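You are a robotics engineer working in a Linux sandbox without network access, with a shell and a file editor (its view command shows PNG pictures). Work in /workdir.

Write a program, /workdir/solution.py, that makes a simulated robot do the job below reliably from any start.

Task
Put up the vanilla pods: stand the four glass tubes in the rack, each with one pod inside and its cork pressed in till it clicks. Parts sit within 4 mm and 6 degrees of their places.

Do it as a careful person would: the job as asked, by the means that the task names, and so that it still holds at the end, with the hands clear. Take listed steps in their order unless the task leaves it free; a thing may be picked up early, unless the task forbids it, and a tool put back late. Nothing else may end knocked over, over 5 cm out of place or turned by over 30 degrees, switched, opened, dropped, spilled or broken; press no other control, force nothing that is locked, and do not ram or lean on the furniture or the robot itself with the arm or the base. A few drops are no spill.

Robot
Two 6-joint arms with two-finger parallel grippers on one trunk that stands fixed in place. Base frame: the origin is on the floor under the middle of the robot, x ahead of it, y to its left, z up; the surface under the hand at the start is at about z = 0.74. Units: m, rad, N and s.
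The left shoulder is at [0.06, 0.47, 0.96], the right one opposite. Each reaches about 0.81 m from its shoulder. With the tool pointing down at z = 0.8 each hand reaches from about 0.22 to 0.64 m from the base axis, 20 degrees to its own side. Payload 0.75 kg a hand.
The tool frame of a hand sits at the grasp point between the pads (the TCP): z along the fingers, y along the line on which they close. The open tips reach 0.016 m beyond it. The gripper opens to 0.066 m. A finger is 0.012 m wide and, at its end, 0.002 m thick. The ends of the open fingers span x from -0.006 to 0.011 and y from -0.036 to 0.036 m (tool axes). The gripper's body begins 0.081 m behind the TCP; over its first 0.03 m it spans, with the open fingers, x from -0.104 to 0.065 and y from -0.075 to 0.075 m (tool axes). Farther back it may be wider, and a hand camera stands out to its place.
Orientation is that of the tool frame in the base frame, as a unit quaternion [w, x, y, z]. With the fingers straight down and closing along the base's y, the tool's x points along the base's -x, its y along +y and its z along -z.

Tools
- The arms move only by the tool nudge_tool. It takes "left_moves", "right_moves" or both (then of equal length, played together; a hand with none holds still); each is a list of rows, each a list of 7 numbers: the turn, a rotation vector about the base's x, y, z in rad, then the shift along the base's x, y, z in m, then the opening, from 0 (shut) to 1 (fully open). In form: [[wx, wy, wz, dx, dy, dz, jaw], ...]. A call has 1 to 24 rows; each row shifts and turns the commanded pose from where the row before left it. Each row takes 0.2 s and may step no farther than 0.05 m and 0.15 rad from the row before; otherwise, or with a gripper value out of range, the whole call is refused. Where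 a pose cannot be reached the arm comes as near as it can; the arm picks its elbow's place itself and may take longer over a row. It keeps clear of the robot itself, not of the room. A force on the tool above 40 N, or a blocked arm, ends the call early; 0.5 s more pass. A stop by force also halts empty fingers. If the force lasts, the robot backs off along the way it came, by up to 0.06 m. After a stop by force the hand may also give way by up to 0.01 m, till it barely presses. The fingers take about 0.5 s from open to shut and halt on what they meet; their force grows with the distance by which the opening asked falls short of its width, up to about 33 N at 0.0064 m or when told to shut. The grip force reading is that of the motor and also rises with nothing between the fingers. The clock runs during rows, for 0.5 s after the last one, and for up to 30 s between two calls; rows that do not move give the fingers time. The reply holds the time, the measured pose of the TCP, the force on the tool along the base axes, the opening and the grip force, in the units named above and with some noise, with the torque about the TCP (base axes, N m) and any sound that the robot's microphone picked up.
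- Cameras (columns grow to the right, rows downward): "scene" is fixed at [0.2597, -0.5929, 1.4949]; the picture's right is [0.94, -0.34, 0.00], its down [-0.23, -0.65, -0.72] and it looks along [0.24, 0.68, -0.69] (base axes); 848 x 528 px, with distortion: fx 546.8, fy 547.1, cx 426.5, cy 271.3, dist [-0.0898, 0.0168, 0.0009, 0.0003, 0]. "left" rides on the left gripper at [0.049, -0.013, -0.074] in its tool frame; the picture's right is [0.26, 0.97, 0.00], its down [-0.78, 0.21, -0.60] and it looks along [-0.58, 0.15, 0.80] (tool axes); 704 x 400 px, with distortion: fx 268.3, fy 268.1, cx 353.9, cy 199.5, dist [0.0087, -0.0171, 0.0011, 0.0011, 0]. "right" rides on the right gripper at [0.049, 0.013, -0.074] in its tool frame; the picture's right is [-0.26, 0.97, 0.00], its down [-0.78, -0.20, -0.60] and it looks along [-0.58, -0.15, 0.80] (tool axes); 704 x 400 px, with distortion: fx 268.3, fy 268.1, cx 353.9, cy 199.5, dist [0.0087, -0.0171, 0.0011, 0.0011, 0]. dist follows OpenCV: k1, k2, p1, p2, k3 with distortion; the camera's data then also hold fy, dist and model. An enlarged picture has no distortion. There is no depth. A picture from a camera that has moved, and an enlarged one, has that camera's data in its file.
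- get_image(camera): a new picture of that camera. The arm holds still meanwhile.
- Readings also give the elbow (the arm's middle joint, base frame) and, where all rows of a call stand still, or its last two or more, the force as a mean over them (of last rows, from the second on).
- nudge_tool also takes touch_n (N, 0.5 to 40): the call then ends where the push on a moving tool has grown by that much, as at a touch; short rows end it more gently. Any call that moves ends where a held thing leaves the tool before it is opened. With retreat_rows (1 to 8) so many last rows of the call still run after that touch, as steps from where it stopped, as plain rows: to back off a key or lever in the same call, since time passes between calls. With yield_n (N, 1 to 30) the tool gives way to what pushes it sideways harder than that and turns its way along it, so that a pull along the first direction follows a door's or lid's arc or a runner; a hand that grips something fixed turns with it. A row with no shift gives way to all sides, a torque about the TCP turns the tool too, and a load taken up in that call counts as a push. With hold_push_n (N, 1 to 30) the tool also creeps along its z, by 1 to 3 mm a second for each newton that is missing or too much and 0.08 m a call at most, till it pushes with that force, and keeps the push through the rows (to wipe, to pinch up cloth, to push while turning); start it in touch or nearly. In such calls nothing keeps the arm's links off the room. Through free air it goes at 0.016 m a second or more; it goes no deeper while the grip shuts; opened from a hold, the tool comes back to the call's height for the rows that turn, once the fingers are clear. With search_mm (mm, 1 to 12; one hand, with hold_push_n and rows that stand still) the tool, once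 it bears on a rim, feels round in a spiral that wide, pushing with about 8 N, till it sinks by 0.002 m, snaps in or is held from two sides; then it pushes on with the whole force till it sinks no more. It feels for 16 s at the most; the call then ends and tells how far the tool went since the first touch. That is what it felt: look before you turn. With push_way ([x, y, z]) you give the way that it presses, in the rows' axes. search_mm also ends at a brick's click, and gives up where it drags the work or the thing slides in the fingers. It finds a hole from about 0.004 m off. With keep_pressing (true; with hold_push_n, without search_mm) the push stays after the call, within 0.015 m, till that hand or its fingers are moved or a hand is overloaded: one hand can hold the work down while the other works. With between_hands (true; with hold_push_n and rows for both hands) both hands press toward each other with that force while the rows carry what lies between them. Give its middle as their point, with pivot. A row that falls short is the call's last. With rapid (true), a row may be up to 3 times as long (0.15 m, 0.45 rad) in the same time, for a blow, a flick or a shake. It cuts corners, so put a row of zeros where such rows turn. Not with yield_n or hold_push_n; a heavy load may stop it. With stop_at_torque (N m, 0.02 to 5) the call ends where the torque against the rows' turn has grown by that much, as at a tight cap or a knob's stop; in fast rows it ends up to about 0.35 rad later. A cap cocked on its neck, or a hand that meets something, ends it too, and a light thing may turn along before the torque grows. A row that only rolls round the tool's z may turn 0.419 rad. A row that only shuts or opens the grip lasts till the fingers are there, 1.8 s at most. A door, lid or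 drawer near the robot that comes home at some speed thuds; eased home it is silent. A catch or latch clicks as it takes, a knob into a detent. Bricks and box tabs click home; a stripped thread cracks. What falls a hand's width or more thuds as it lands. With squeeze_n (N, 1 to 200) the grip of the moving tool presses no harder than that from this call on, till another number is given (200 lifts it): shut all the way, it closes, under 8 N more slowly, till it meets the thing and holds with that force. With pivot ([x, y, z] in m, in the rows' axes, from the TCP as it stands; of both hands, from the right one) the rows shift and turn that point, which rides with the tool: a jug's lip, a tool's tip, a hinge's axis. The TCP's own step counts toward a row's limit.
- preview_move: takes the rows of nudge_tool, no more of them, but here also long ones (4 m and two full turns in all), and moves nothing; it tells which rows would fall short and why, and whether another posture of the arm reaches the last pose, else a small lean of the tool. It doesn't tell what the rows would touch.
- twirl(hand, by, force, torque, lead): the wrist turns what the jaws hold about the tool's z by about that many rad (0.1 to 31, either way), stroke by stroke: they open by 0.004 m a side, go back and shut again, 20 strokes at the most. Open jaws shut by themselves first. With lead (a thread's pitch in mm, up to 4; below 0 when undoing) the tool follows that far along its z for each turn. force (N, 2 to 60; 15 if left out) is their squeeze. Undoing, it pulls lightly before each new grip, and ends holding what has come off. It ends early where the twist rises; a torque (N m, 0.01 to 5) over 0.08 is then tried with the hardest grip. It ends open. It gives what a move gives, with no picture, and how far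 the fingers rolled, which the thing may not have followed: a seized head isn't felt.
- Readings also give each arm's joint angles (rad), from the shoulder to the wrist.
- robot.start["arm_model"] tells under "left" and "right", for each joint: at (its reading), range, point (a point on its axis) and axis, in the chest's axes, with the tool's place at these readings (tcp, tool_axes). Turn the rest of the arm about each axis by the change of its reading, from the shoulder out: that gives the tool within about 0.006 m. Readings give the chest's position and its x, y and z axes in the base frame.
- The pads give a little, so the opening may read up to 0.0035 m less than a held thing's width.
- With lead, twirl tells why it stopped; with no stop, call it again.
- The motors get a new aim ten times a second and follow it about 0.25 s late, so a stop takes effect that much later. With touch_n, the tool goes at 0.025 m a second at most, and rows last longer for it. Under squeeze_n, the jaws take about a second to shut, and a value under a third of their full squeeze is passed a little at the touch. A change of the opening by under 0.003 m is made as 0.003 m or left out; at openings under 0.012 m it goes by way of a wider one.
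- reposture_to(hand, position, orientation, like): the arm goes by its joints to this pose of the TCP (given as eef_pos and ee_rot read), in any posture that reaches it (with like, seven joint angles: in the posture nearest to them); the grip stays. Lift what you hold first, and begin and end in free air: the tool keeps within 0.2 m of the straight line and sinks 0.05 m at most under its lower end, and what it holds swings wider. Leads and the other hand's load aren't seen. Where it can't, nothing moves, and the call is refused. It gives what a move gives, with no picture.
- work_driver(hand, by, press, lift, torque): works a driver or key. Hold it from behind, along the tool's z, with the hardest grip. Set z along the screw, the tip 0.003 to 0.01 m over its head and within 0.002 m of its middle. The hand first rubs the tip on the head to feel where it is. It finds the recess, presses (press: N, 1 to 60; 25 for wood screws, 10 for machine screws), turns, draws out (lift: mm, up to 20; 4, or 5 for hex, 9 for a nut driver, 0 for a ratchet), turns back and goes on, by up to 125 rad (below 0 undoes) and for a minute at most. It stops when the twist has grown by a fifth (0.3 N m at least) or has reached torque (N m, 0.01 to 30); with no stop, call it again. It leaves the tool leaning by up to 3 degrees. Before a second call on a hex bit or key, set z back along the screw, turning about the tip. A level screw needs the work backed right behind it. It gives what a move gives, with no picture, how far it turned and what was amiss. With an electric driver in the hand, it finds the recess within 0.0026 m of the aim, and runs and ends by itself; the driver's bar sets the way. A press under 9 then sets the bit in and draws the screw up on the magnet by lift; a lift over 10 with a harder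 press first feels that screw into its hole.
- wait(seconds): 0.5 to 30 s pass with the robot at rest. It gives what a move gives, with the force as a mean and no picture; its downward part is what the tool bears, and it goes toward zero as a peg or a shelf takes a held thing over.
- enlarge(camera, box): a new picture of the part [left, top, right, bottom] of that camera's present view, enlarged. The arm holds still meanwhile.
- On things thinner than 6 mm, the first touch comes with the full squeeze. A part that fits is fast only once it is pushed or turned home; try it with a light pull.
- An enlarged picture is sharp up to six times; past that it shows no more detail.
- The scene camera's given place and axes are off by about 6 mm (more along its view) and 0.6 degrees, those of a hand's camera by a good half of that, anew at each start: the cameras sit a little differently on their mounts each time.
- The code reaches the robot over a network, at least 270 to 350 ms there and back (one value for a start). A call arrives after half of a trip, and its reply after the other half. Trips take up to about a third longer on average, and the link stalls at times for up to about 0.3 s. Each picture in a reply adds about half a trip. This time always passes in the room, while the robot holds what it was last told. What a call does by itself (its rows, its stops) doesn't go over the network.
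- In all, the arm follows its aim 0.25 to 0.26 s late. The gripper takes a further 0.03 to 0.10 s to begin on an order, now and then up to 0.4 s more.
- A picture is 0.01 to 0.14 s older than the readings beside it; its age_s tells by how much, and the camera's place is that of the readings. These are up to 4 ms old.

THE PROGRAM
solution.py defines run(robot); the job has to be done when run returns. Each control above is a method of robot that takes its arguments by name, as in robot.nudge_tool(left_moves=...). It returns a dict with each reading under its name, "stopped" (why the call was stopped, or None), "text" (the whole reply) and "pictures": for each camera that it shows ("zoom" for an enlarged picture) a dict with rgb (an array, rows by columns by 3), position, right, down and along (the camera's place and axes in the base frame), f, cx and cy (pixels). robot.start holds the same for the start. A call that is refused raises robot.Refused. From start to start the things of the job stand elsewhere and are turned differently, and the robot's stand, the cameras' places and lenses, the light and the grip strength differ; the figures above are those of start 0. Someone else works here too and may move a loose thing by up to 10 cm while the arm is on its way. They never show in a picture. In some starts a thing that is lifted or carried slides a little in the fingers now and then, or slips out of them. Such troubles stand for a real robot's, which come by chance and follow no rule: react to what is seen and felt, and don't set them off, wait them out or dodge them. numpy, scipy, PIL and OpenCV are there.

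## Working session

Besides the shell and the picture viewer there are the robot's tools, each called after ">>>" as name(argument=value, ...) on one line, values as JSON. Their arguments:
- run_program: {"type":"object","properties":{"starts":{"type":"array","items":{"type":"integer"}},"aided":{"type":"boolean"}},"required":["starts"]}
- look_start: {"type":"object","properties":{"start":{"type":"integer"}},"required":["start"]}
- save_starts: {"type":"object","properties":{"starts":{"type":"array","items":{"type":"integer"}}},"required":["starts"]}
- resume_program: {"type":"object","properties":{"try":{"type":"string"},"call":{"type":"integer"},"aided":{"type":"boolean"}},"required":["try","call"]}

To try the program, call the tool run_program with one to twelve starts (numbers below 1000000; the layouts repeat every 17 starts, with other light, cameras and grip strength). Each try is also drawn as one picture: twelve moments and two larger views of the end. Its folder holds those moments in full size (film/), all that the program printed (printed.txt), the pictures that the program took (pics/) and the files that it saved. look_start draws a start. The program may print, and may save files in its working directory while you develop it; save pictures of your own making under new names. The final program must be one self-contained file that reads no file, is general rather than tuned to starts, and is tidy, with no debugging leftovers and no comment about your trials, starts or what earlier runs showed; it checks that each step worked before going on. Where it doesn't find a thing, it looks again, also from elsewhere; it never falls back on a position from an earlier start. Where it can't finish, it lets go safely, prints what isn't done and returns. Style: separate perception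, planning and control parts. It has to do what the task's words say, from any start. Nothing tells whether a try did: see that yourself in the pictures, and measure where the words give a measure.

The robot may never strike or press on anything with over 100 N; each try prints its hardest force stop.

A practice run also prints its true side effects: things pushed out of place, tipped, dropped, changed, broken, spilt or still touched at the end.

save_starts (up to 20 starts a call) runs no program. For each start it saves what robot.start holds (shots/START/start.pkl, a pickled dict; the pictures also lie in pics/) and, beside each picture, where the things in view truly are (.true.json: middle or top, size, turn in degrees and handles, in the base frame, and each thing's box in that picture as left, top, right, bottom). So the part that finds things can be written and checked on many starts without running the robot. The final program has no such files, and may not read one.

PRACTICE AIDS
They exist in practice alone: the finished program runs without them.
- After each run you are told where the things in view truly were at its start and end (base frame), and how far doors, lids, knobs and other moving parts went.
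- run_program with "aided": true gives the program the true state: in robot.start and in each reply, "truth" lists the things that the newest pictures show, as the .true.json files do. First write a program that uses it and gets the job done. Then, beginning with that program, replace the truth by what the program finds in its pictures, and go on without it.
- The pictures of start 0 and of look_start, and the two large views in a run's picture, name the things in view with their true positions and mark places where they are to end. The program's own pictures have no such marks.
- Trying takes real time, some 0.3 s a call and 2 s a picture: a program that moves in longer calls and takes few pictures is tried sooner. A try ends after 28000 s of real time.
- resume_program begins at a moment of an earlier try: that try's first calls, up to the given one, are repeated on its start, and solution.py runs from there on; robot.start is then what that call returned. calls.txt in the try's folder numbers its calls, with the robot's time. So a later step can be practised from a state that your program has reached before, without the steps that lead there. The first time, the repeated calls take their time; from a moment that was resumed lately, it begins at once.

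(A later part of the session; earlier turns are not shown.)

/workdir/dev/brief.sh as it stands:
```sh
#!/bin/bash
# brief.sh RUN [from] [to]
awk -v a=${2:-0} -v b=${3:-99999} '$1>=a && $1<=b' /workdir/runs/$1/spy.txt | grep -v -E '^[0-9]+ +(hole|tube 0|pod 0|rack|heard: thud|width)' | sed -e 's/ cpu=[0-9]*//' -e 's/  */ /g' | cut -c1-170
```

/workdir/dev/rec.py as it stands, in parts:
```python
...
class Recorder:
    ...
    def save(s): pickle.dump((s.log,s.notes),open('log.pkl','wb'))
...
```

```bash
cd /workdir; cat src/a_model.py
```

```text
"""Put up the vanilla pods: tubes into the rack, a pod into each tube, a cork on top.

The program has five parts: models (shapes and kinematics), perception (pictures
to poses), planning (poses to paths), control (paths to robot calls) and the job.
All poses are 4 x 4 matrices in one world frame, whose plane z = TABLE is the
table top. The z axis of a part points the way that is up once it is in place.
"""
import collections
import contextlib
import functools
import itertools
from dataclasses import dataclass, field

import cv2
import numpy as np
from scipy.spatial.distance import cdist
from scipy.spatial.transform import Rotation

# =============================================================================
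# Models: dimensions, frames, kinematics
# =============================================================================

KINDS = ("tube", "pod", "cork")
TABLE = 0.74
BOARD_TOP = TABLE + 0.008
RACK_TOP = TABLE + 0.058
BOARD_HALF = {"tube board": (0.110, 0.125), "pod board": (0.125, 0.110)}
RACK_FOOT_HALF = (0.115, 0.045)
RACK_BLOCK_HALF = (0.107, 0.030)
HOLES = (np.arange(4) - 1.5) * 0.052
RINGS = np.column_stack([np.full(4, -0.09), HOLES, np.full(4, TABLE + 0.022)])  # tops of the corks' rings
HOLE_RADIUS = 0.0148
HOLE_FLOOR = TABLE + 0.0175
LENGTH = {"tube": 0.165, "pod": 0.136, "cork": 0.026}
RADIUS = {"tube": 0.012, "pod": 0.004, "cork": 0.014}
LABEL = (0.0435, 0.0615)
PLUG_RADIUS = 0.009
CORK_TILTS = (0, 64, 90, 180)  # degrees at which a cork rests on a flat top
POD_BOW = 0.0035
POD_PROFILE = ((-0.068, -0.058, -0.045, 0.035, 0.045, 0.055, 0.068),    # heights
               (0.0013, 0.0029, 0.0033, 0.0033, 0.0023, 0.0016, 0.0013))  # radii
MOUTH = HOLE_FLOOR + LENGTH["tube"]
SEAT = {"tube": HOLE_FLOOR + LENGTH["tube"] / 2,
        "pod": HOLE_FLOOR + 0.002 + LENGTH["pod"] / 2,
        "cork": MOUTH + 0.0015}

SIDES = {"left": -1, "right": 1}
UPPER_ARM, FOREARM, HAND_LENGTH = np.hypot(0.3, 0.06), 0.3, 0.1995
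ELBOW_BEND = np.arctan2(0.06, 0.3)
# Used joint ranges: they keep off the stops, the stretched elbow and the straight wrist.
JOINT_LOW = np.array([-1.9, -1.6, 0.48, -2.88, 0.30, -2.88])
JOINT_HIGH = np.array([1.9, 1.195, 2.90, 2.88, 2.05, 2.88])
FULL_OPENING = 0.066
PAD_X = 0.003
FINGERTIP = np.array([PAD_X, 0.0, 0.016])
UP = np.array([0.0, 0.0, 1.0])
SPINS = np.radians(np.arange(0, 360, 7.5))


def unit(v):
    return v / np.maximum(np.linalg.norm(v, axis=-1, keepdims=True), 1e-12)


def turn(axis, angle):
    """Poses that turn by the angles about the coordinate axis 0, 1 or 2."""
    angle = np.asarray(angle, float)
    pose = np.tile(np.eye(4), angle.shape + (1, 1))
    i, j = (axis + 1) % 3, (axis + 2) % 3
    pose[..., i, i] = pose[..., j, j] = np.cos(angle)
    pose[..., j, i] = np.sin(angle)
    pose[..., i, j] = -np.sin(angle)
    return pose


def shift(vector):
    vector = np.asarray(vector, float)
    pose = np.tile(np.eye(4), vector.shape[:-1] + (1, 1))
    pose[..., :3, 3] = vector
    return pose


def twist(values):
    """Poses from rows of a shift and a rotation vector."""
    values = np.asarray(values, float)
    pose = shift(values[..., :3])
    pose[..., :3, :3] = Rotation.from_rotvec(values[..., 3:]).as_matrix()
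    return pose


def flat_pose(x, y, yaw):
    return shift(np.stack(np.broadcast_arrays(x, y, 0.0), -1)) @ turn(2, yaw)


def axis_pose(origin, axis):
    """Poses with the given z axis and a level y axis."""
    axis = unit(np.asarray(axis, float))
    return (shift(origin) @ turn(2, np.arctan2(axis[..., 1], axis[..., 0]))
            @ turn(1, np.arccos(np.clip(axis[..., 2], -1, 1))))


def inverse(pose):
    return np.linalg.inv(pose)


def carry(pose, points):
    """Points [n, 3] given in the poses [..., 4, 4], as [..., n, 3]."""
    return points @ np.swapaxes(pose[..., :3, :3], -1, -2) + pose[..., None, :3, 3]


def turn_between(a, b):
    """Rotation vector, in world axes, that takes pose a to pose b."""
    return Rotation.from_matrix(b[..., :3, :3] @ np.swapaxes(a[..., :3, :3], -1, -2)).as_rotvec()


def distance(a, b):
    return float(np.linalg.norm(a[:3, 3] - b[:3, 3]))


def least_motion(pose, goal):
    """The motion that gives a pose the origin and the z axis of a goal, with the least turn."""
    normal = np.cross(pose[:3, 2], goal[:3, 2])
    angle = np.arctan2(np.linalg.norm(normal), pose[:3, 2] @ goal[:3, 2])
    return twist(np.r_[goal[:3, 3], angle * unit(normal)]) @ shift(-pose[:3, 3])


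def grid(*axes):
    """All combinations of the values, as one column per argument."""
    return [column.ravel() for column in np.meshgrid(*axes, indexing="ij")]


def box_points(xs, ys, zs):
    return np.stack(grid(xs, ys, zs), -1)


def spine(kind, count):
    """Points along a part's axis, from end to end."""
    return np.linspace(-0.5, 0.5, count)[:, None] * LENGTH[kind] * UP


def pod_bow(heights):
    """How far a pod's spine lies off its axis, along its y."""
    return POD_BOW * (0.5 - (2 * heights / LENGTH["pod"]) ** 2)


def finger_slice(side, opening, z):
    """Corners of a finger's cross-section at the height z of the tool frame."""
    levels = [-0.078, -0.06, -0.05, -0.04, 0.016]
    low = np.interp(z, levels, [-0.028, -0.028, -0.028, -0.025, -0.002])
    high = np.interp(z, levels, [0.022, 0.025, 0.026, 0.022, 0.008])
    thick = np.interp(z, levels, [0.026, 0.027, 0.026, 0.023, 0.002])
    return box_points([low, (low + high) / 2, high], side * (opening / 2 + np.array([0, thick])), [z])


def hand_pieces(opening):
    """The hand as point sets in the tool frame: fingers, rail, both cameras, motor."""
    levels = [0.016, 0.008, 0.0, -0.01, -0.024, -0.04, -0.052, -0.078]
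    fingers = [np.vstack([finger_slice(side, opening, z) for z in levels]) for side in (-1, 1)]
    return fingers + [
        box_points([-0.03, 0.0, 0.026], np.linspace(-0.078, 0.078, 9), [-0.078, -0.108]),
        box_points([0.035, 0.05, 0.066], [-0.024, 0.0, 0.024], [-0.076, -0.1]),
        box_points([-0.05, -0.075, -0.1, -0.122], [-0.024, 0.0, 0.024], [-0.096, -0.12, -0.145]),
        box_points([-0.032, 0.0, 0.03], [-0.025, 0.025], [-0.12, -0.15, -0.18])]


class Arm:
    """Kinematics of one arm. Joint angles are as read; poses are corrected by `errors`."""

    ERROR_SPREAD = [0.01] * 3 + [0.04] * 3 + [0.004] * 3 + [0.003] * 3 + [0.006] * 3

    def __init__(self, name):
        self.name, self.side = name, SIDES[name]
        self.shoulder = np.array([0.06, -0.47 * self.side, 0.96])
        self.errors = np.zeros(15)  # joint offsets, shift of the base, twist of the camera
        self.mount = np.eye(4)      # nominal pose of the camera in the tool frame
        self.cast = np.zeros(3)     # of the camera's colours

    def links(self, q):
        """Nominal poses of the elbow, the wrist and the tool."""
        upper = shift(self.shoulder) @ turn(2, self.side * q[..., 0]) @ turn(1, q[..., 1] + ELBOW_BEND)
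        elbow = upper @ shift(UPPER_ARM * UP) @ turn(1, q[..., 2] - ELBOW_BEND)
        wrist = elbow @ shift(FOREARM * UP) @ turn(2, self.side * q[..., 3])
        tool = wrist @ turn(1, q[..., 4]) @ turn(2, self.side * q[..., 5]) @ shift(HAND_LENGTH * UP)
        return elbow, wrist, tool

    def nominal(self, q):
        return self.links(q)[2]

    def tool(self, q):
        return shift(self.errors[6:9]) @ self.nominal(q + self.errors[:6])

    def slopes(self, q, point):
        """Jacobian of a point of the tool frame: its shift and turn for each joint."""
        now, moved = self.tool(q), self.tool(q + 1e-5 * np.eye(6))
        return 1e5 * np.hstack([(carry(moved, point[None]) - carry(now, point[None]))[:, 0],
                                turn_between(now, moved)]).T

    def camera_in_tool(self):
        return self.mount @ twist(self.errors[9:])

    def corrected(self, reported, q):
        """True pose of the hand's camera, from the reported one."""
        return self.tool(q) @ inverse(self.nominal(q)) @ reported @ twist(self.errors[9:])

    def pieces(self, q, opening):
        """The arm as convex point sets in the world."""
        tool, bones = self.tool(q), self.bones(q)
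        fingers = hand_pieces(opening)
        hand = [finger[6 * k:6 * k + 12] for finger in fingers[:2] for k in range(7)] + fingers[2:]
        joints = [a + share * (b - a) for a, b in zip(bones, bones[1:]) for share in (0, 0.33, 0.67)] + [bones[-1]]
        radii = (0.045, 0.05, 0.062, 0.07, 0.045, 0.045, 0.045)
        balls = [joint + radius * unit(box_points(*[(-1, 0, 1)] * 3)) for joint, radius in zip(joints, radii)]
        return [carry(tool, piece) for piece in hand] + [np.vstack(pair) for pair in zip(balls, balls[1:])]

    def solve(self, pose):
        """Joint angles for tool poses; those out of reach come out beyond the joint ranges."""
        wrist = pose[..., :3, 3] - HAND_LENGTH * pose[..., :3, 2] - self.shoulder - self.errors[6:9]
        cosine = ((wrist ** 2).sum(-1) - UPPER_ARM ** 2 - FOREARM ** 2) / (2 * UPPER_ARM * FOREARM)
        bend = np.arccos(np.clip(cosine, -1, 1))
        yaw = np.arctan2(wrist[..., 1], wrist[..., 0])
        pitch = (np.arctan2(np.hypot(wrist[..., 0], wrist[..., 1]), wrist[..., 2])
                 - np.arctan2(FOREARM * np.sin(bend), UPPER_ARM + FOREARM * np.cos(bend)))
        rest = turn(1, -pitch - bend) @ turn(2, -yaw) @ pose
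        return np.stack([self.side * yaw, pitch - ELBOW_BEND, bend + ELBOW_BEND,
                         self.side * np.arctan2(rest[..., 1, 2], rest[..., 0, 2]),
                         np.arccos(np.clip(rest[..., 2, 2], -1, 1)),
                         self.side * np.arctan2(rest[..., 2, 1], -rest[..., 2, 0])], -1) - self.errors[:6]

    def bones(self, q):
        """Shoulder, elbow and wrist points [..., 3, 3]."""
        elbow, wrist, _ = self.links(q + self.errors[:6])
        shoulder = np.broadcast_to(self.shoulder, elbow.shape[:-2] + (3,))
        return np.stack([shoulder, elbow[..., :3, 3], wrist[..., :3, 3]], -2) + self.errors[6:9]


def joint_margin(q):
    return np.minimum(q - JOINT_LOW, JOINT_HIGH - q).min(-1)


@dataclass(eq=False)
class Part:
    """A tube, pod or cork. The pose is in the world, or in the tool frame while it is held."""
    kind: str
    pose: np.ndarray
    score: float = 0.0


def surround(part, margin):
    """Corners of a box round a part."""
    wide, long = RADIUS[part.kind] + margin, LENGTH[part.kind] / 2 + margin
    return carry(part.pose, box_points([-wide, wide], [-wide, wide], [-long, long]))


def foot(part):
    """The end of a part that enters first."""
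    return carry(part.pose, spine(part.kind, 2))[0]


def within(points, area):
    """Whether points lie over an area, which is given by its corners."""
    return ((area.min(0) < points) & (points < area.max(0)))[..., :2].all(-1)


def end_distance(part, pose):
    """How far the ends of a part are from where they would be at another pose."""
    ends = spine(part.kind, 2)
    return float(np.linalg.norm(carry(part.pose, ends) - carry(pose, ends), axis=1).max())


@dataclass
class World:
    """What is known of the table."""
    fixtures: dict = field(default_factory=dict)  # boards and rack: name -> (x, y, yaw)
    loose: list = field(default_factory=list)
    filled: list = field(default_factory=lambda: [set() for _ in HOLES])  # kinds in each hole, and "click"
    misses: list = field(default_factory=list)  # tool poses at which a part could not be taken
    doubted: list = field(default_factory=list)  # parts that were out of reach, or not there on a closer look

    def seat(self, kind, hole):
        """Pose of a part that is in place."""
        return flat_pose(*self.fixtures["rack"]) @ shift([HOLES[hole], 0, SEAT[kind]])

    def column(self, hole, heights):
        """Points above a hole."""
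        return self.seat("tube", hole)[:3, 3] * [1, 1, 0] + np.outer(heights, UP)
```

```bash
cd /workdir; cat src/d_control.py; ls runs/021_start35; ls tries 2>/dev/null | tail -5; ls
```

```text
# =============================================================================
# Control: moving the arms, gripping, taking pictures
# =============================================================================

class Setback(Exception):
    """A step could not be done or did not work; the job looks again and tries anew."""


class NoPath(Setback):
    """No free way was found; nothing has moved."""


class Hand:
    """Drives one arm, whose soft joints sag and stick within a band of friction round their command."""

    SAG = np.array([0, -21, -7, 2, 0, 0]) * 1e-3
    FRICTION = np.array([2.5, 10.5, 4.5, 2.5, 2.5, 2]) * 1e-3
    SCATTER = np.array([1, 2, 1.5, 1.5, 1.5, 1.5]) * 1e-3
    STIFFNESS = np.array([64, 200, 235, 75, 80, 60])

    def __init__(self, rig, name):
        self.rig, self.name, self.arm = rig, name, Arm(name)
        self.arm.mount = inverse(self.arm.nominal(self.q)) @ reported_pose(rig.readings["pictures"][name])
        self.sag = self.SAG.copy()
        self.command = None  # joint command; None while it is not known
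        self.jaw = 1.0
        self.held = None

    @property
    def q(self):
        return np.delete(np.array(self.rig.readings[self.name + "_joint angles"], float), 2)

    @property
    def pose(self):
        return self.arm.tool(self.q)

    @property
    def opening(self):
        return self.rig.readings[self.name + "_gripper_width"]

    def anchor(self):
        """Command the present posture absolutely, so that the command is known."""
        command = np.clip(self.q, JOINT_LOW - 0.05, JOINT_HIGH + 0.05) + self.sag
        pose = self.arm.nominal(command)
        self.rig.call("reposture_to", hand=self.name, position=pose[:3, 3].tolist(),
                      orientation=np.roll(Rotation.from_matrix(pose[:3, :3]).as_quat(), 1).tolist(),
                      like=np.insert(command, 2, 0.0).tolist())
        self.command = command

    def send(self, commands, **options):
        """Play joint commands as rows of the tool."""
        if self.command is None:
            self.anchor()
        commands = np.vstack([joint_line(self.command, commands[0], 0.05), commands[1:]])
        poses = self.arm.nominal(commands)
        rows = np.column_stack([turn_between(poses[:-1], poses[1:]), np.diff(poses[:, :3, 3], axis=0),
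                                np.full(len(commands) - 1, self.jaw)])
        self.command = None
        for chunk in np.array_split(rows, (len(rows) + 23) // 24):
            reply = self.rig.call("nudge_tool", **{self.name + "_moves": chunk.tolist()}, **options)
            if reply["stopped"] or "out of reach" in reply["text"]:
                raise Setback(f"the {self.name} arm stopped: {reply['stopped'] or 'out of reach'}")
        self.command = commands[-1]

    def follow(self, postures, step=0.028, strain=None):
        """Go through the postures by about `step` metres a row.

        `strain` is added to the commands to bear a load. Without it the way is free and the sag is learned.
        """
        corners = np.vstack([self.q, postures])
        line = np.vstack([corners[:1]] + [joint_line(a, b, 0.005)[1:] for a, b in zip(corners, corners[1:])])
        poses = self.arm.nominal(line)
        effort = np.maximum(np.linalg.norm(np.diff(poses[:, :3, 3], axis=0), axis=1) / step,
                            np.linalg.norm(turn_between(poses[:-1], poses[1:]), axis=1) / min(0.095, 6 * step))
        effort = np.r_[0, np.cumsum(effort + 1e-9)]
        marks = np.linspace(0, effort[-1], int(effort[-1]) + 2)[1:]
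        offset = self.sag if strain is None else self.sag + strain
        commands, reached, way = [], self.q, np.zeros(6)
        for target in np.column_stack([np.interp(marks, effort, joint) for joint in line.T]):
            moving = np.abs(target - reached) > 0.0005
            way = np.where(moving, np.sign(target - reached), way)
            reached = np.where(moving, target, reached)
            commands.append(reached + offset + way * self.FRICTION)
        self.send(np.array(commands + commands[-1:] * 2 + [reached + offset]))
        if strain is None:
            self.sag = np.clip(self.sag + 0.5 * (reached - self.q), self.SAG - 0.02, self.SAG + 0.02)

    def slide(self, pose, step=0.012, strain=None):
        """Take the tool straight to a pose."""
        line = tool_line(self.arm, self.pose, pose)
        if joint_margin(line[1:]).min() < -0.04 or np.abs(np.diff(line, axis=0)).max() > 0.3:
            raise Setback(f"the {self.name} arm has no straight way")
        self.follow(line[1:], step, strain)

    def settle(self, pose, point=np.zeros(3), tolerance=0.001):
        """Trim the tool's pose, above all at a point of the tool frame, by as few joints as will do."""
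        for _ in range(8):
            slopes = self.arm.slopes(self.q, point) * [[1], [1], [0.6], [0.04], [0.04], [0.04]]
            error = np.r_[(carry(pose, point[None]) - carry(self.pose, point[None]))[0] * [1, 1, 0.6],
                          0.04 * turn_between(self.pose, pose)]
            if np.linalg.norm(error) < tolerance:
                return
            trims = []
            for used in itertools.product((0, 1), repeat=6):
                moved = slopes * used
                trim = np.linalg.solve(moved.T @ moved + 1e-4 * np.eye(6), moved.T @ error)
                trims.append((((error - moved @ trim) ** 2).sum() + ((moved * self.SCATTER) ** 2).sum(), trim))
            trim = min(trims, key=lambda entry: entry[0])[1]
            if not trim.any():
                return
            self.follow([self.q + trim])

    def haul(self, poses):
        """Take the tool through poses against a level drag that is learned on the way."""
        pull = np.zeros(3)
        for pose in poses:
            behind = (pose - self.pose)[:3, 3] * [1, 1, 0]
            strain = self.strain_for(np.linalg.norm(pull) * unit(behind), np.zeros(3))
            self.follow([self.arm.solve(pose)], 0.008, strain)
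            pull = min(8.0, max(0.0, np.linalg.norm(pull) + 150 * (pose - self.pose)[:3, 3] @ unit(behind))) * unit(behind)

    def strain_for(self, force, point):
        """Joint deflections with which a point of the tool frame pushes with the force."""
        return force @ self.arm.slopes(self.q, point)[:3] / self.STIFFNESS

    def relax(self):
        """Stop pushing on anything."""
        self.send((self.q + self.sag)[None])

    def grip(self, opening, squeeze=None):
        """Set the opening in metres, and wait for the fingers."""
        self.jaw = float(np.clip(opening / FULL_OPENING, 0, 1))
        if self.command is None:
            self.anchor()
        self.send(np.tile(self.command, (4 if squeeze else 2, 1)), **({"squeeze_n": squeeze} if squeeze else {}))

    @contextlib.contextmanager
    def way_back(self, pose, opening=None):
        """After a setback in a tight place, stop pushing, open if told, and go straight back to the pose."""
        try:
            yield
        except Setback:
            self.relax()
            if opening is not None:
                self.grip(opening)
            self.slide(pose, strain=0)
            raise


class Rig:
    """The robot with its two hands and three cameras."""

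    def __init__(self, robot):
        self.robot, self.readings = robot, dict(robot.start)
        self.lenses = dict(robot.start["pictures"])
        self.scene = Camera()
        self.snaps = 0  # how many the microphone has heard
        self.hands = {name: Hand(self, name) for name in SIDES}

    def call(self, tool, **arguments):
        try:
            reply = getattr(self.robot, tool)(**arguments)
        except self.robot.Refused as refusal:
            raise Setback(f"{tool} was refused: {refusal}") from refusal
        self.readings.update(reply)
        self.snaps += any(line.startswith("heard") and ("snap" in line or "click" in line)
                          for line in reply["text"].splitlines())
        return reply

    def other(self, hand):
        return next(each for each in self.hands.values() if each is not hand)

    def solids_of(self, hand):
        return arm_solids(hand.arm, hand.q, hand.opening)

    def travel(self, hand, goal, solids):
        """Move a hand through free air to a posture."""
        if np.abs(goal - hand.q).max() < 0.02:
            return
        opening = hand.opening if hand.held else max(hand.opening, hand.jaw * FULL_OPENING)
        path = plan_path(hand.arm, hand.q, goal, opening, solids + self.solids_of(self.other(hand)), hand.held)
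        if path is None:
            raise NoPath(f"the {hand.name} arm has no free path")
        hand.follow(path)

    def camera_pose(self, name):
        if name == "scene":
            return self.scene.corrected(reported_pose(self.lenses[name]), None)
        return self.hands[name].pose @ self.hands[name].arm.camera_in_tool()

    def look(self, name, points=None):
        """A view from a camera, enlarged so that it just holds the points; None if they are out of sight."""
        lens = self.lenses[name]
        size = np.array(lens["rgb"].shape[1::-1])
        low, high = np.zeros(2), size
        if points is not None:
            local = carry(inverse(self.camera_pose(name)), points)
            flat = np.clip(local[:, :2] / np.maximum(local[:, 2:], 0.02), -1.4, 1.4)
            flat *= 1 + lens["dist"][0] * (flat ** 2).sum(1, keepdims=True)
            pixels = np.clip(flat * lens["f"] + [lens["cx"], lens["cy"]], 0, size)
            if np.ptp(pixels, axis=0).min() < 3:
                return None
            span = size * np.clip((np.ptp(pixels, axis=0) / size).max(), 1 / 6, 1)
            low = np.clip((pixels.min(0) + pixels.max(0) - span) / 2, 0, size - span)
            high = low + span
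        reply = self.call("enlarge", camera=name, box=np.r_[low, high].round().astype(int).tolist())
        blockers = [(hand.arm, hand.q, hand.opening) for hand in self.hands.values()]
        if name == "scene":
            return View(reply["pictures"]["zoom"], self.scene, None, blockers)
        return View(reply["pictures"]["zoom"], self.hands[name].arm, self.hands[name].q, blockers)

    def look_with(self, names, points):
        return [view for view in (self.look(name, points) for name in names) if view is not None]
calls.txt
film
film.png
log.pkl
pics
printed.txt
solution.py
spy.txt
dev
pics
runs
shots
solution.py
src
start0
tmp
```

```bash
cd /workdir; for s in 35 42 43 47 52; do echo == $s; cat runs/021_start$s/printed.txt | cut -c1-140 | tail -22; done; ls runs/021_start42/film; cat dev/t68.py; cat dev/t64.py; cat dev/trouble.py
```

```text
== 35
{('pod', 2): 0.6, ('pod', 5): 0.85, ('tube', 3): 0.3, ('cork', 1): 0.0, ('cork', 4): 0.0}
Setback: the part slipped out of the fingers.
Setback: the tube is not where it was seen.
Setback: the part slipped out of the fingers.
Setback: the pod is not where it was seen.
Setback: the pod is not where it was seen.
Setback: the part slipped out of the fingers.
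Setback: the pod is not within reach.
Setback: the pod is not within reach.
Setback: the pod is not within reach.
Setback: the part slipped out of the fingers.
Setback: the part slipped out of the fingers.
Not done: pod at hole 1.
Not done: cork at hole 1.
Not done: click at hole 1.
== 42
{('pod', 2): 0.6, ('pod', 5): 0.7, ('tube', 4): 0.3, ('cork', 1): 0.0, ('cork', 4): 0.85}
Setback: the part slipped out of the fingers.
Setback: the part slipped out of the fingers.
Setback: the part slipped out of the fingers.
Setback: the pod is not within reach.
Setback: no pod is within reach.
Setback: the pod is not where it was seen.
Setback: the pod is not where it was seen.
Setback: the pod is not where it was seen.
Setback: the part slipped out of the fingers.
Setback: the cork is not where it was seen.
Setback: the part slipped out of the fingers.
Not done: pod at hole 1.
Not done: cork at hole 1.
Not done: click at hole 1.
== 43
{('pod', 2): 0.6, ('pod', 5): 0.85, ('tube', 4): 0.85, ('cork', 1): 0.85, ('cork', 4): 0.0}
Setback: the part slipped out of the fingers.
Setback: the part slipped out of the fingers.
Setback: no pod is within reach.
Setback: no pod is within reach.
Setback: the pod is not where it was seen.
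Setback: the pod is not where it was seen.
Setback: the pod is not where it was seen.
Setback: the pod is not where it was seen.
Setback: the part slipped out of the fingers.
Setback: the cork is not where it was seen.
Setback: the cork is seen in a new place each time.
Setback: the part slipped out of the fingers.
Setback: the cork cannot be put in as it is held.
Not done: pod at hole 1.
Not done: cork at hole 1.
Not done: click at hole 1.
== 47
{('pod', 2): 0.7, ('pod', 5): 0.45, ('tube', 3): 0.6, ('cork', 1): 0.0, ('cork', 4): 0.3}
Setback: the part slipped out of the fingers.
Setback: the part slipped out of the fingers.
Setback: no pod is within reach.
Setback: no pod is within reach.
Setback: the pod is not where it was seen.
Setback: the pod is not where it was seen.
Setback: the pod is not where it was seen.
Setback: the pod is not where it was seen.
Setback: the part slipped out of the fingers.
Setback: the part slipped out of the fingers.
Not done: pod at hole 1.
Not done: cork at hole 1.
Not done: click at hole 1.
== 52
{('pod', 2): 0.45, ('pod', 5): 0.45, ('tube', 1): 0.0, ('cork', 1): 0.3, ('cork', 4): 0.6}
Setback: the part slipped out of the fingers.
Setback: the left arm stopped: stopped in row 9 (left hand): the held thing left the tool; the commanded pose is now the measured one.
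Setback: the tube is not where it was seen.
Setback: the left arm has no free path.
Setback: the tube cannot be put in as it is held.
Setback: the part slipped out of the fingers.
Setback: the part slipped out of the fingers.
Setback: no pod is within reach.
Setback: the right arm stopped: out of reach.
Setback: the right arm stopped: out of reach.
Setback: no pod is within reach.
Setback: the pod is not where it was seen.
Setback: the part slipped out of the fingers.
Setback: the part slipped out of the fingers.
Not done: pod at hole 1.
Not done: cork at hole 1.
Not done: click at hole 1.
00_0s.png
01_53s.png
02_133s.png
03_227s.png
04_376s.png
05_575s.png
06_880s.png
07_1089s.png
08_1353s.png
09_1671s.png
10_2198s.png
11_2682s.png
from show import *
def state(run,c,name):
    log,notes,arms,sc=cal(run); n=[n for n in notes if n[1]=='state' and n[0]==c and n[2]==name][0]
    w=unplain(n[3],run,log,arms,sc); H=[unplain(h,run,log,arms,sc) for h in n[4]]; return w,H,n[5],list(arms.values()),sc
if __name__=='__main__':
    w,H,Q,A,sc=state(sys.argv[1],int(sys.argv[2]),'put_in'); hole=int(sys.argv[3]); k=0 if H[0] else 1; held=H[k]; arm=A[k]; wa=A[1-k]; S=world_solids(w)
    place=best_places(arm,w,held.kind,hole,held.pose[None],S)[0][0]; print(desc(place),place[:3,3])
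    hover, entry = lifted(place, rise(held, HOVER)), HANDLING[held.kind].entry - LENGTH[held.kind] / 2
    points = w.column(hole, np.r_[entry - 0.03 * (held.kind != "tube"), entry + 0.004, entry + HOVER + np.linspace(0, 0.8, 4) * LENGTH[held.kind]])
    busy = [solid for tool in (hover, place, withdrawn(place)) for solid in arm_solids(arm, arm.solve(tool), 0.04)]
    P=plan_views(wa,Q[1-k],points,S+arm_solids(arm,Q[k],.03)+busy,.4,np.random.default_rng(0)); S2=S+arm_solids(arm,arm.solve(hover),.028)
    for q in P:
        e=(wa.tool(q)@wa.mount)[:3,3]; d=points.mean(0)-e; t0=time.time()
        print(np.degrees(q).round(),'head %.0f dist %.2f slope %.0f'%(np.degrees(np.arctan2(d[1],d[0])),np.linalg.norm(d),np.degrees(np.arcsin(-unit(d)[2]))),'room',clearance(wa,q,0,S2).round(3),'path',(lambda p:p and len(p))(plan_path(wa,P[0],q,0,S2)),'%.1fs'%(time.time()-t0))
from t42 import *
def case(kind,seed):
    rnd=np.random.default_rng(seed)
    w=tworld(int(rnd.integers(17))); w.fixtures['rack']=RACK_GOAL+rnd.uniform(-.6,.6,3)*RACK_SLACK; w.loose=[p for p in w.loose if p.kind=='cork' and kind!='cork']
    w.filled=[set(KINDS[:KINDS.index(kind)]) for _ in HOLES]
    while 1:
        c=np.r_[rnd.normal([.47,-.03],[.09,.12]),TABLE+{'pod':.0033,'tube':.012,'cork':.0135}[kind]]; tl=rnd.choice([0,64,64,90,180]) if kind=='cork' else 90
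        if floor_under(Part(kind,shift(c)),w)>TABLE: c[2]+=.008
        P=shift(c)@turn(2,rnd.uniform(0,6.3))@turn(1,np.radians(tl))
        if .26<c[0]<.66 and gap(carry(P,spine(kind,19) if kind!='cork' else np.zeros((1,3))),world_solids(w)[1:]).min()>{'cork':.0129,'pod':.003,'tube':.0119}[kind]: break
    p=Part(kind,P,.6); w.loose.append(p); return w,p,int(rnd.integers(4))
if __name__=='__main__':
    kind=sys.argv[1]; im=np.full((600,600,3),255,np.uint8); bad=[]; t0=time.time(); n=0; rel=0
    px=lambda p:(int(300-p[1]*1000),int(800-p[0]*1000))
    for seed in range(int(sys.argv[2]),int(sys.argv[3])):
        w,p,h=case(kind,seed); P=p.pose.copy(); r=do(w,kind,h); n+=1
        e=carry(flat_pose(*RACK_GOAL)@inverse(flat_pose(*w.fixtures['rack']))@P,spine(kind,2)); ok='FAIL' not in r and 'LOOP' not in r; rel+='>' in r
        cv2.line(im,px(e[0]),px(e[1]),((0,160,0) if '>' not in r else (255,100,0)) if ok else (0,0,255),2)
        if not ok: bad.append(seed); cv2.putText(im,str(seed),px(e[0]),0,.4,(0,0,0))
    cv2.polylines(im,[np.array([px(p) for p in carry(flat_pose(*RACK_GOAL),box_points([-.115,.115],[-.045,.045],[0])[[0,1,3,2]])])],True,(0,0,0))
    cv2.imwrite('/workdir/tmp/a.png',im); print(len(bad),'of',n,'relayed',rel,bad,'%.0fs'%(time.time()-t0))


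# ---- dev: drop parts on purpose
CAP=14; COUNT=collections.Counter(); DROPS={}
_fetch=Job.fetch
def fetch(self,kind,hole):
    if not DROPS:
        rnd=np.random.default_rng(int(1e4*abs(self.rig.robot.start['left_eef_pos'][0]))+int(self.rig.robot.start['pictures']['scene']['f']*100))
        for kind_,counts,shares in (('pod',(2,5),[.45,.6,.7,.85]),('tube',(int(rnd.integers(1,5)),),[0,.3,.6,.85]),('cork',(int(rnd.integers(1,3)),int(rnd.integers(4,6))),[0,0,.3,.6,.85])):
            for n in counts: DROPS[kind_,n]=float(rnd.choice(shares))
        print(DROPS)
    _fetch(self,kind,hole); COUNT[kind]+=1
    share=DROPS.get((kind,COUNT[kind]))
    if share is None: return
    hand=next(h for h in self.hands if h.held); place=self.plan_place(hand,hole)
    if share>0 and place is not None:
        self.make_room(hand,place)
        path=plan_path(hand.arm,hand.q,hand.arm.solve(lifted(place,rise(hand.held,HOVER))),hand.opening,world_solids(self.world)+self.rig.solids_of(self.rig.other(hand)),hand.held)
        if path is not None:
            c=[hand.q]+path; line=np.vstack([joint_line(a,b) for a,b in zip(c,c[1:])]); hand.follow(line[1:int(share*len(line))+2])
    say('DROP',kind,share,mm(hand.pose[:3,3])); hand.grip(.04); hand.grip(0); self.check_hold(hand)
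Job.fetch=fetch
```

```bash
cd /workdir/dev; cat t42.py; cat rec.py; cat spy.py; sed -n 1,80p show.py
```

```text
from sim import *
arms=[mkarm(n) for n in SIDES]
def choose(w,kind,hole):
    pairs=[(a,p) for a in arms for p in w.loose if p.kind==kind]
    for planner in (plan_transfer,plan_relay):
        plans=[planner(a,w,p,hole) for a,p in pairs]
        if any(np.isfinite(c) for c,_ in plans):
            b=np.argmin([c for c,_ in plans]); return *pairs[b],plans[b][1],planner,plans[b][0]
def tilt(p): return np.degrees(np.arccos(np.clip(p.pose[2,2],-1,1)))
def do(w,kind,hole):
    out=''
    for _ in range(4):
        r=choose(w,kind,hole)
        if r is None: return out+'FAIL'+str([(p.pose[:3,3].round(3).tolist(),int(tilt(p))) for p in w.loose if p.kind==kind])
        a,p,pick,pl,c=r; w.loose.remove(p); g=inverse(in_fingers(pick,p)); pad=carry(g,np.array([[PAD_X,0,0]]))[0]
        out+='%s%d:%.1f(tip%.0f)'%(a.name[0],tilt(p),c,1e3*(carry(pick,finger_slice(1,0,.016))[:,2].min()-TABLE))
        if pl is plan_transfer: w.filled[hole].add(kind); return out
        t,c=plan_laying(a,w,kind,g[None],hole); q=Part(kind,t[0]@inverse(g),.6); q.pose[2,3]=TABLE+(.0033 if kind=='pod' else RADIUS[kind]); w.loose.append(q); out+='>'
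    return out+'LOOP'
if __name__=='__main__':
  for st in map(int,sys.argv[1:]):
    t0=time.time(); w=tworld(st); w.fixtures['rack']=RACK_GOAL.copy(); w.loose=[p for p in w.loose if p.kind=='cork']
    for p in w.loose: p.score=.6
    w.filled=[{'tube','pod'} for _ in HOLES]
    print(st,len(w.loose),' | '.join(do(w,'cork',h) for h in (3,2,1,0)),'%.0fs'%(time.time()-t0),flush=True)


# ---- dev harness
import pickle,time,traceback
class Recorder:
    def __init__(s,robot): s._r=robot; s.start=robot.start; s.Refused=robot.Refused; s.log=[('start',{},s.strip(robot.start))]; s.notes=[]
    def strip(s,r):
        r=dict(r)
        if 'pictures' in r: r['pictures']={k:{**{a:b for a,b in p.items() if a!='rgb'},'shape':p['rgb'].shape} for k,p in r['pictures'].items()}
        return r
    def __getattr__(s,name):
        def f(**kw):
            try: r=getattr(s._r,name)(**kw)
            except s.Refused as e: s.log.append((name,kw,str(e))); raise
            s.log.append((name,kw,s.strip(r))); return r
        return f
    def note(s,*a): s.notes.append((len(s.log)-1,)+a)
    def save(s): pickle.dump((s.log,s.notes),open('log.pkl','wb'))
_run=run
def run(robot):
    global REC
    REC=Recorder(robot)
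    try: _run(REC)
    except Exception: traceback.print_exc()
    REC.save()


# ---- dev: notes on every perception call and job step
import copy
KN={'glass tube':'tube','whole vanilla pod':'pod','cork':'cork'}
CAP=6; G=np.eye(4); SPY=open('spy.txt','w')
def say(*a): print(len(REC.log)-1,*a,file=SPY,flush=True)
def mm(v): return '['+' '.join('%.1f'%x for x in np.asarray(v)*1e3)+']'
_look=Rig.look
def look(self,name,points=None):
    v=_look(self,name,points)
    if v is not None: v.truth=self.readings.get('truth'); v.call=len(REC.log)-1; v.name=name
    return v
Rig.look=look
def t_all(views):
    out=[]
    for v in views[::-1]:
        for t in v.truth or []:
            if not any(o['name']==t['name'] and np.linalg.norm(np.subtract(o['centre'],t['centre']))<.004 for o in out): out.append(t)
    return out
def t_near(views,name,pos):
    T=[(carry(G,np.array([t['centre']]))[0],t) for t in t_all(views) if KN.get(t['name'],t['name'])==name]
    return min(T,key=lambda e:np.linalg.norm(e[0]-pos)) if T else (None,None)
def err(views,kind,pose):
    c,t=t_near(views,kind,pose[:3,3]); tilt='%.0f'%np.degrees(np.arccos(np.clip(pose[2,2],-1,1)))
    return 'at'+mm(pose[:3,3])+' tilt '+tilt if c is None else 'err'+mm(pose[:3,3]-c)+' tilt %s/%s'%(tilt,t['tilt'])
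def plain(a):
    if isinstance(a,View): return ('view',a.call,a.pose.copy())
    if isinstance(a,Part): return ('part',a.kind,a.pose.copy(),a.score)
    if isinstance(a,World): return ('world',copy.deepcopy(a.fixtures),[plain(p) for p in a.loose],copy.deepcopy(a.filled),copy.deepcopy(a.misses))
    if isinstance(a,Hand): return a.name
    if isinstance(a,(list,tuple)): return [plain(b) for b in a]
    if callable(a): return None
    return copy.deepcopy(a)
def spied(name,tell):
    f=globals()[name]
    def g(*a,**k):
        before=plain(a); r=f(*a,**k); REC.note('see',name,before,plain(r),plain(a)); tell(r,before,*a); return r
    globals()[name]=g
def t_cal(r,b,views,fixtures):
    global G
    T={t['name']:t for t in t_all(views)}; names={'rack':'tube rack','tube board':'tube board','pod board':'pod board'}
    if all(n in T for n in names.values()):
        A=np.array([T[names[n]]['centre'][:2] for n in fixtures]); B=np.array([fixtures[n][:2] for n in fixtures]); a=A-A.mean(0); b=B-B.mean(0)
        yaw=np.arctan2((a[:,0]*b[:,1]-a[:,1]*b[:,0]).sum(),(a*b).sum()); G=flat_pose(*B.mean(0),yaw)@flat_pose(*-A.mean(0),0)
    REC.note('G',G); say('  calibrate',r,mm(G[:2,3]))
spied('calibrate',t_cal)
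def t_world(r,b,w,views,held):
    c,t=t_near(views,'tube rack',np.zeros(3)); rk=w.fixtures['rack']
    say('  world rack',rk.round(3),'' if c is None else mm(rk[:2]-c[:2]),'|'.join(''.join(s[0] if s!='click' else '!' for s in STAGES if s in f) for f in w.filled))
    for k in KINDS:
        if any(p.kind==k for p in w.loose): say('   ',k,'; '.join('%.2f %s'%(p.score,err(views,k,p.pose)) for p in w.loose if p.kind==k))
spied('update_world',t_world)
def t_cont(r,b,views,w,h):
    if not(r or w.filled[h]): return
    vs=views; t,c=(fit_seated(vs,k,w.seat(k,h)) for k in('tube','cork'))
    say('    hole',h,'tube %.2f cork %.2f'%(t.score,c.score),'shadow',['%s %.2f'%(v.name[0],s) for v in vs for s in [pod_shadow(v,t.pose)] if s is not None])
spied('find_contents',t_cont)
spied('follow_fixture',lambda r,b,v,n,p: r is p or say('  moved',n,(r-p).round(3)))
spied('refit_rack',lambda r,b,v,p: say('  rack',None if r is None else mm(r-p)))
spied('refit_loose',lambda r,b,v,p,f: say('  near',p.kind,None if r is None else '%.2f moved %.1f %s'%(r.score,1e3*end_distance(p,r.pose),err(v,p.kind,r.pose))))
def t_reg(r,b,v,at):
    c=at[:3,3] if at.ndim==2 else np.r_[at[:2],RACK_TOP]; w=c-v.pose[:3,3]
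    say('   reg',v.name,r,mm(carry(v.pose@inverse(b[0][2]),c[None])[0]-c),'head %.0f'%np.degrees(np.arctan2(w[1],w[0])))
spied('register_on_rack',t_reg); spied('register_on_tube',t_reg)
def t_held(r,b,views,held,tool):
    if r is None: return say('  held None')
    W=tool@r.pose; rel=''
    if held.kind!='tube':
        c,t=t_near(views,'tube',W[:3,3])
        if c is not None: s=min((JOB.world.seat('tube',h) for h in range(4)),key=lambda s:distance(s,W))[:3,3]; rel='tube off '+mm(s-c)
    say('  held %s %.2f foot moved'%(held.kind,r.score),mm(carry(tool,(foot(r)-foot(held))[None])[0]-tool[:3,3]),err(views,held.kind,W),rel)
spied('refit_held',t_held)
def stepped(name,f):
    def g(self,*a,**k):
        global JOB
        JOB=self; args=[x.name if isinstance(x,Hand) else x for x in a if isinstance(x,(Hand,int,str))]
        REC.note('job',name,args,time.process_time())
        if name in('choose','draw_rack','survey','lay_down','put_in','press'): REC.note('state',name,plain(self.world),[plain(h.held) for h in self.hands],[h.q for h in self.hands])
        if name not in('lower','let_go','choose'): say(name,*args,'t=%.0f cpu=%.0f'%(self.rig.readings['t'],time.process_time()))
        try: r=f(self,*a,**k)
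        except Setback as s:
            if not hasattr(s,'told'): s.told=say('SETBACK in',name,s)
            if sum(self.setbacks.values())>=CAP: raise RuntimeError('dev cap')
            REC.save(); raise
        if name=='calibrate': REC.note('cal',{h.name:h.arm.errors.copy() for h in self.hands},self.rig.scene.errors.copy(),copy.deepcopy(self.world.fixtures),{h.name:h.arm.mount for h in self.hands},[x.cast for x in [self.rig.scene]+[h.arm for h in self.hands]])
        if name=='lower': say('  lower',r,mm((a[0].pose-a[1])[:3,3]))
        if name=='choose': say('  chose',r[0].name,mm(r[1].pose[:3,3]),'lean %.0f angle %.0f'%tuple(np.degrees(np.arccos([-r[2][2,2],-r[2][:3,2]@r[1].pose[:3,2]]))))
        if name=='fetch': say('  width',*['%.1f'%(1e3*h.opening) for h in self.hands if h.held])
        if name in('survey','put_in'): REC.save()
        return r
    return g
for _n in ('calibrate','survey','search','draw_rack','choose','fetch','lay_down','lower','press','put_in','wind_up'): setattr(Job,_n,stepped(_n,getattr(Job,_n)))
_settle=Hand.settle
def settle(self,pose,point=np.zeros(3),tolerance=.001):
    n=len(REC.log); e0=(carry(self.pose,point[None])-carry(pose,point[None]))[0]; _settle(self,pose,point,tolerance)
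    REC.note('settle',len(REC.log)-n,tolerance,e0,(carry(self.pose,point[None])-carry(pose,point[None]))[0],turn_between(pose,self.pose))
Hand.settle=settle
_call=Rig.call
def call(self,tool,**k):
    r=_call(self,tool,**k)
    for l in r['text'].splitlines():
        if l.startswith(('heard','stopped')): say('   ',l[:100],np.round(r.get('left_ft_force',0)),np.round(r.get('right_ft_force',0)))
    return r
Rig.call=call
from sim import *
def cal(run):
    log,notes=load(run); c=[n for n in notes if n[1]=='cal'][-1]; arms={n:Arm(n) for n in SIDES}; sc=Camera(); sc.errors=c[3]
    for n in arms: arms[n].errors=c[2][n]; arms[n].mount=c[5][n]
    for x,k in zip([sc,*arms.values()],c[6] if len(c)>6 else pickle.load(open(f'/workdir/tmp/cast_{run}.pkl','rb'))): x.cast=k
    return log,notes,arms,sc
def draw(v,kind,T,half=None,n=260,O=None,c=None):
    o=outline(kind); im,M=crop(v,T[:3,3] if c is None else c,half or LENGTH[kind]/2+.015,n); px,d,s=o.project(v,T[None]); px=(px[0]-M[:,2])/M[0,0]; k=3*len(o.strokes); s=np.c_[np.repeat(s[:,:k//3],3,1),s[:,k//3:]]>.05
    for j,(p,q) in enumerate(zip(px,s[0])):
        if q and np.abs(p).max()<5000: cv2.circle(im,tuple(np.rint(p*8).astype(int)),7,(255,0,0) if j<k else (0,0,255),-1,cv2.LINE_AA,3)
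    return im
if __name__=='__main__':
    run=sys.argv[1]; log,notes,arms,sc=cal(run); C=commands(log); a,b=int(sys.argv[2]),int(sys.argv[3])
    for i in range(a,min(b,len(log))):
        name,kw,r=log[i]
        if name=='nudge_tool' and not isinstance(r,str):
            h='left' if 'left_moves' in kw else 'right'; q=j6(r,h); T=arms[h].tool(q)
            extra=[l for l in r['text'].split('\n') if not l.startswith(('t:','left','right','chest'))]
            print(i,'%.0f'%r['t'],h[0],len(kw[h+'_moves']),(T[:3,3]*1e3).round(1),'lag',((C[i][h]-q)*1e3).round().astype(int),'F',np.round(r[h+'_ft_force']).astype(int),'w%.1f'%(r[h+'_gripper_width']*1e3),' '.join(extra)[:90])
        else: print(i,name,kw.get('camera',''))
        for n in notes:
            if n[0]==i and n[1]=='job': print('   >',n[2],n[3])
            if n[0]==i and n[1]=='settle': print('   settle',n[2],(n[4]*1e3).round(1),(n[5]*1e3).round(1),np.degrees(n[6]).round(1))
def unplain(a,run,log,arms,sc):
    if isinstance(a,tuple) and a[0]=='view':
        v=getview(run,log,a[1],arms,sc)
        if len(a)>2: v.pose=a[2].copy()
        return v
    if isinstance(a,tuple) and a[0]=='part': return Part(a[1],a[2].copy(),a[3])
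    if isinstance(a,tuple) and a[0]=='world': return World({k:v.copy() for k,v in a[1].items()},[Part(p[1],p[2].copy(),p[3]) for p in a[2]],[set(s) for s in a[3]],list(a[4]) if isinstance(a[4],list) else [])
    if isinstance(a,list): return [unplain(b,run,log,arms,sc) for b in a]
    return a
def cases(run,name,kind=None,calls=None):
    log,notes,arms,sc=cal(run); G=[n[2] for n in notes if n[1]=='G']
    for n in notes:
        if n[1]=='see' and n[2]==name and (calls is None or n[0] in calls) and (kind is None or kind in [x[1] if isinstance(x,tuple) else x for x in n[3] if isinstance(x,(tuple,str))]):
            yield n[0],unplain(n[3],run,log,arms,sc),unplain(n[4],run,log,arms,sc)
RUNS=('016_start0','016_start3','016_start11','016_start12')
```

```bash
cd /workdir; grep -n -E 'DROP|Setback|SETBACK' runs/021_start42/spy.txt | head -40; grep -n -E 'DROP|Setback|SETBACK' runs/021_start35/spy.txt | head -40
```

```text
55:212 DROP tube 0.3 [463.8 170.9 904.5]
103:385 DROP pod 0.6 [470.2 -32.4 966.8]
141:485 DROP pod 0.7 [383.2 18.9 1078.8]
155:508 SETBACK in fetch the pod is not within reach
167:531 SETBACK in choose no pod is within reach
181:589 SETBACK in fetch the pod is not where it was seen
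195:649 SETBACK in fetch the pod is not where it was seen
209:712 SETBACK in fetch the pod is not where it was seen
223:744 DROP cork 0.0 [408.5 -92.8 818.2]
248:795 SETBACK in fetch the cork is not where it was seen
280:868 DROP cork 0.85 [611.9 -343.8 817.4]
44:184 DROP tube 0.3 [503.0 206.7 872.5]
67:237 SETBACK in fetch the tube is not where it was seen
114:398 DROP pod 0.6 [463.9 -46.3 980.1]
157:510 SETBACK in fetch the pod is not where it was seen
171:559 SETBACK in fetch the pod is not where it was seen
186:591 DROP pod 0.85 [412.3 -64.1 808.6]
215:669 SETBACK in fetch the pod is not within reach
246:747 SETBACK in fetch the pod is not within reach
260:776 SETBACK in fetch the pod is not within reach
274:808 DROP cork 0.0 [452.6 -328.6 822.4]
310:902 DROP cork 0.0 [396.5 -352.4 817.2]
```

```bash
cd /workdir; dev/brief.sh 021_start42 480 600; echo; dev/brief.sh 021_start35 505 790
```

```text
485 DROP pod 0.7 [383.2 18.9 1078.8]
487 survey t=1224
504 world rack [ 0.407 0.029 -0.215] [-0.6 -0.8] t|tp|tp|tp
504 cork 0.46 err[0.3 1.4 -0.2] tilt 180/180; 0.42 err[-6.3 0.8 -0.9] tilt 63/90; 0.26 err[-23.6 -3.3 -14.1] tilt 2/3
504 fetch pod 0 t=1261
504 chose right [351.0 -36.8 743.1] lean 16 angle 75
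508 near pod 0.80 moved 3.8 err[0.2 0.6 -1.4] tilt 90/90
508 SETBACK in fetch the pod is not within reach
508 survey t=1287
525 world rack [ 0.407 0.029 -0.216] [-0.5 -0.9] t|tp|tp|tp
525 cork 0.44 err[0.1 1.3 0.0] tilt 180/180; 0.44 err[-0.5 0.0 0.1] tilt 89/90; 0.23 err[-24.2 -3.7 -13.4] tilt 0/3; 0.22 err[-18.6 -24.2 15.5] tilt 20/4
525 fetch pod 0 t=1329
525 search pod t=1329
531 SETBACK in choose no pod is within reach
531 survey t=1364
545 world rack [ 0.407 0.029 -0.216] [-0.5 -0.8] t|tp|tp|tp
545 cork 0.44 err[-0.4 -0.2 0.1] tilt 89/90; 0.41 err[-0.0 1.2 0.1] tilt 180/180; 0.27 err[-17.8 -24.2 15.1] tilt 22/4; 0.23 err[-24.4 -4.2 -12.8] tilt 1/3
545 fetch pod 0 t=1392
545 search pod t=1392
586 chose right [483.9 -494.6 744.1] lean 1 angle 90
589 near pod None
589 SETBACK in fetch the pod is not where it was seen
589 survey t=1537

506 fetch pod 0 t=1330
506 chose right [687.2 -497.0 743.8] lean 11 angle 80
510 near pod None
510 SETBACK in fetch the pod is not where it was seen
510 survey t=1340
527 world rack [ 0.388 0.042 -0.22 ] [0.2 1.0] t|tp|tp|tp
527 cork 0.57 err[0.1 0.7 0.5] tilt 0/0; 0.51 err[-0.2 -0.9 -0.4] tilt 1/0; 0.47 err[1.0 -0.5 -0.8] tilt 3/3; 0.42 err[0.3 0.5 0.6] tilt 180/180
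527 fetch pod 0 t=1380
528 search pod t=1403
556 chose right [687.1 -497.4 743.3] lean 20 angle 70
559 near pod None
559 SETBACK in fetch the pod is not where it was seen
559 survey t=1513
575 world rack [ 0.388 0.042 -0.22 ] [0.2 1.0] t|tp|tp|tp
575 cork 0.58 err[0.0 0.7 0.5] tilt 0/0; 0.50 err[-0.2 -0.1 0.3] tilt 0/0; 0.46 err[0.7 -0.9 -1.1] tilt 2/3; 0.42 err[0.3 0.5 0.5] tilt 180/180
575 fetch pod 0 t=1547
575 search pod t=1547
582 chose right [361.7 -33.0 742.4] lean 28 angle 118
586 near pod 0.85 moved 2.0 err[0.5 0.7 -0.1] tilt 90/90
591 DROP pod 0.85 [412.3 -64.1 808.6]
593 survey t=1618
612 world rack [ 0.388 0.042 -0.22 ] [0.2 1.0] t|tp|tp|tp
612 cork 0.58 err[0.0 0.9 0.6] tilt 0/0; 0.52 err[-0.0 -0.3 0.0] tilt 0/0; 0.43 err[0.6 -0.3 -0.3] tilt 3/3; 0.43 err[0.3 0.5 0.5] tilt 180/180
612 fetch pod 0 t=1661
613 search pod t=1680
620 chose right [359.7 -30.1 742.3] lean 12 angle 102
624 near pod 0.76 moved 2.3 err[-1.2 1.5 -0.4] tilt 90/90
632 lay_down right 0 t=1733
640 survey t=1753
657 world rack [ 0.388 0.042 -0.219] [0.2 1.0] t|tp|tp|tp
657 cork 0.58 err[0.1 1.0 0.7] tilt 1/0; 0.51 err[-0.4 -0.1 0.3] tilt 1/0; 0.42 err[0.5 -1.2 -1.4] tilt 2/3; 0.42 err[0.2 0.6 0.6] tilt 180/180
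657 fetch pod 0 t=1788
658 search pod t=1808
665 chose right [343.5 -157.1 742.0] lean 4 angle 86
669 near pod 0.73 moved 0.5 err[0.4 0.3 -1.3] tilt 90/90
669 SETBACK in fetch the pod is not within reach
669 survey t=1847
688 world rack [ 0.388 0.042 -0.22 ] [0.3 1.0] t|tp|tp|tp
688 cork 0.58 err[0.0 0.9 0.7] tilt 0/0; 0.52 err[-0.1 -0.2 0.2] tilt 0/0; 0.44 err[0.5 -0.2 -0.3] tilt 2/3; 0.42 err[0.3 0.5 0.5] tilt 179/180
688 fetch pod 0 t=1895
688 search pod t=1895
695 chose right [343.5 -157.2 742.1] lean 0 angle 90
698 near pod 0.76 moved 0.7 err[0.5 0.6 -0.8] tilt 90/90
701 near pod 0.72 moved 0.5 err[0.5 0.3 -1.1] tilt 90/90
704 near pod 0.75 moved 1.0 err[0.5 0.6 -0.6] tilt 90/90
711 lay_down right 0 t=1970
719 survey t=1995
736 world rack [ 0.388 0.042 -0.219] [0.2 1.0] t|tp|tp|tp
736 cork 0.57 err[0.0 0.8 0.6] tilt 1/0; 0.48 err[-0.4 -0.4 0.0] tilt 1/0; 0.46 err[0.6 -0.4 -0.5] tilt 2/3; 0.42 err[0.2 0.6 0.5] tilt 180/180
736 fetch pod 0 t=2030
737 search pod t=2052
744 chose right [339.3 -160.9 742.0] lean 0 angle 90
747 near pod 0.77 moved 0.4 err[0.4 -1.4 -1.2] tilt 90/90
747 SETBACK in fetch the pod is not within reach
747 survey t=2083
765 world rack [ 0.388 0.042 -0.22 ] [0.2 1.0] t|tp|tp|tp
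765 cork 0.58 err[-0.1 1.5 1.2] tilt 0/0; 0.52 err[-0.1 -0.3 0.1] tilt 0/0; 0.42 err[0.3 0.4 0.5] tilt 180/180; 0.41 err[0.7 -0.5 -0.6] tilt 2/3
765 fetch pod 0 t=2128
765 search pod t=2128
772 chose right [339.1 -160.8 742.0] lean 0 angle 90
776 near pod 0.77 moved 0.7 err[0.3 -1.6 -1.4] tilt 90/90
776 SETBACK in fetch the pod is not within reach
776 survey t=2183
```

```bash
cd /workdir; python - <<'E'
from PIL import Image
ims=[Image.open(f'runs/021_start{s}/film/'+sorted(__import__('os').listdir(f'runs/021_start{s}/film'))[-1]).convert('RGB') for s in (35,42,43,47,52)]
print(ims[0].size)
w,h=ims[0].size
S=Image.new('RGB',(w*2,h*3))
for i,m in enumerate(ims): S.paste(m,((i%2)*w,(i//2)*h))
S.save('tmp/a.png')
E
```

```text
(640, 400)
```

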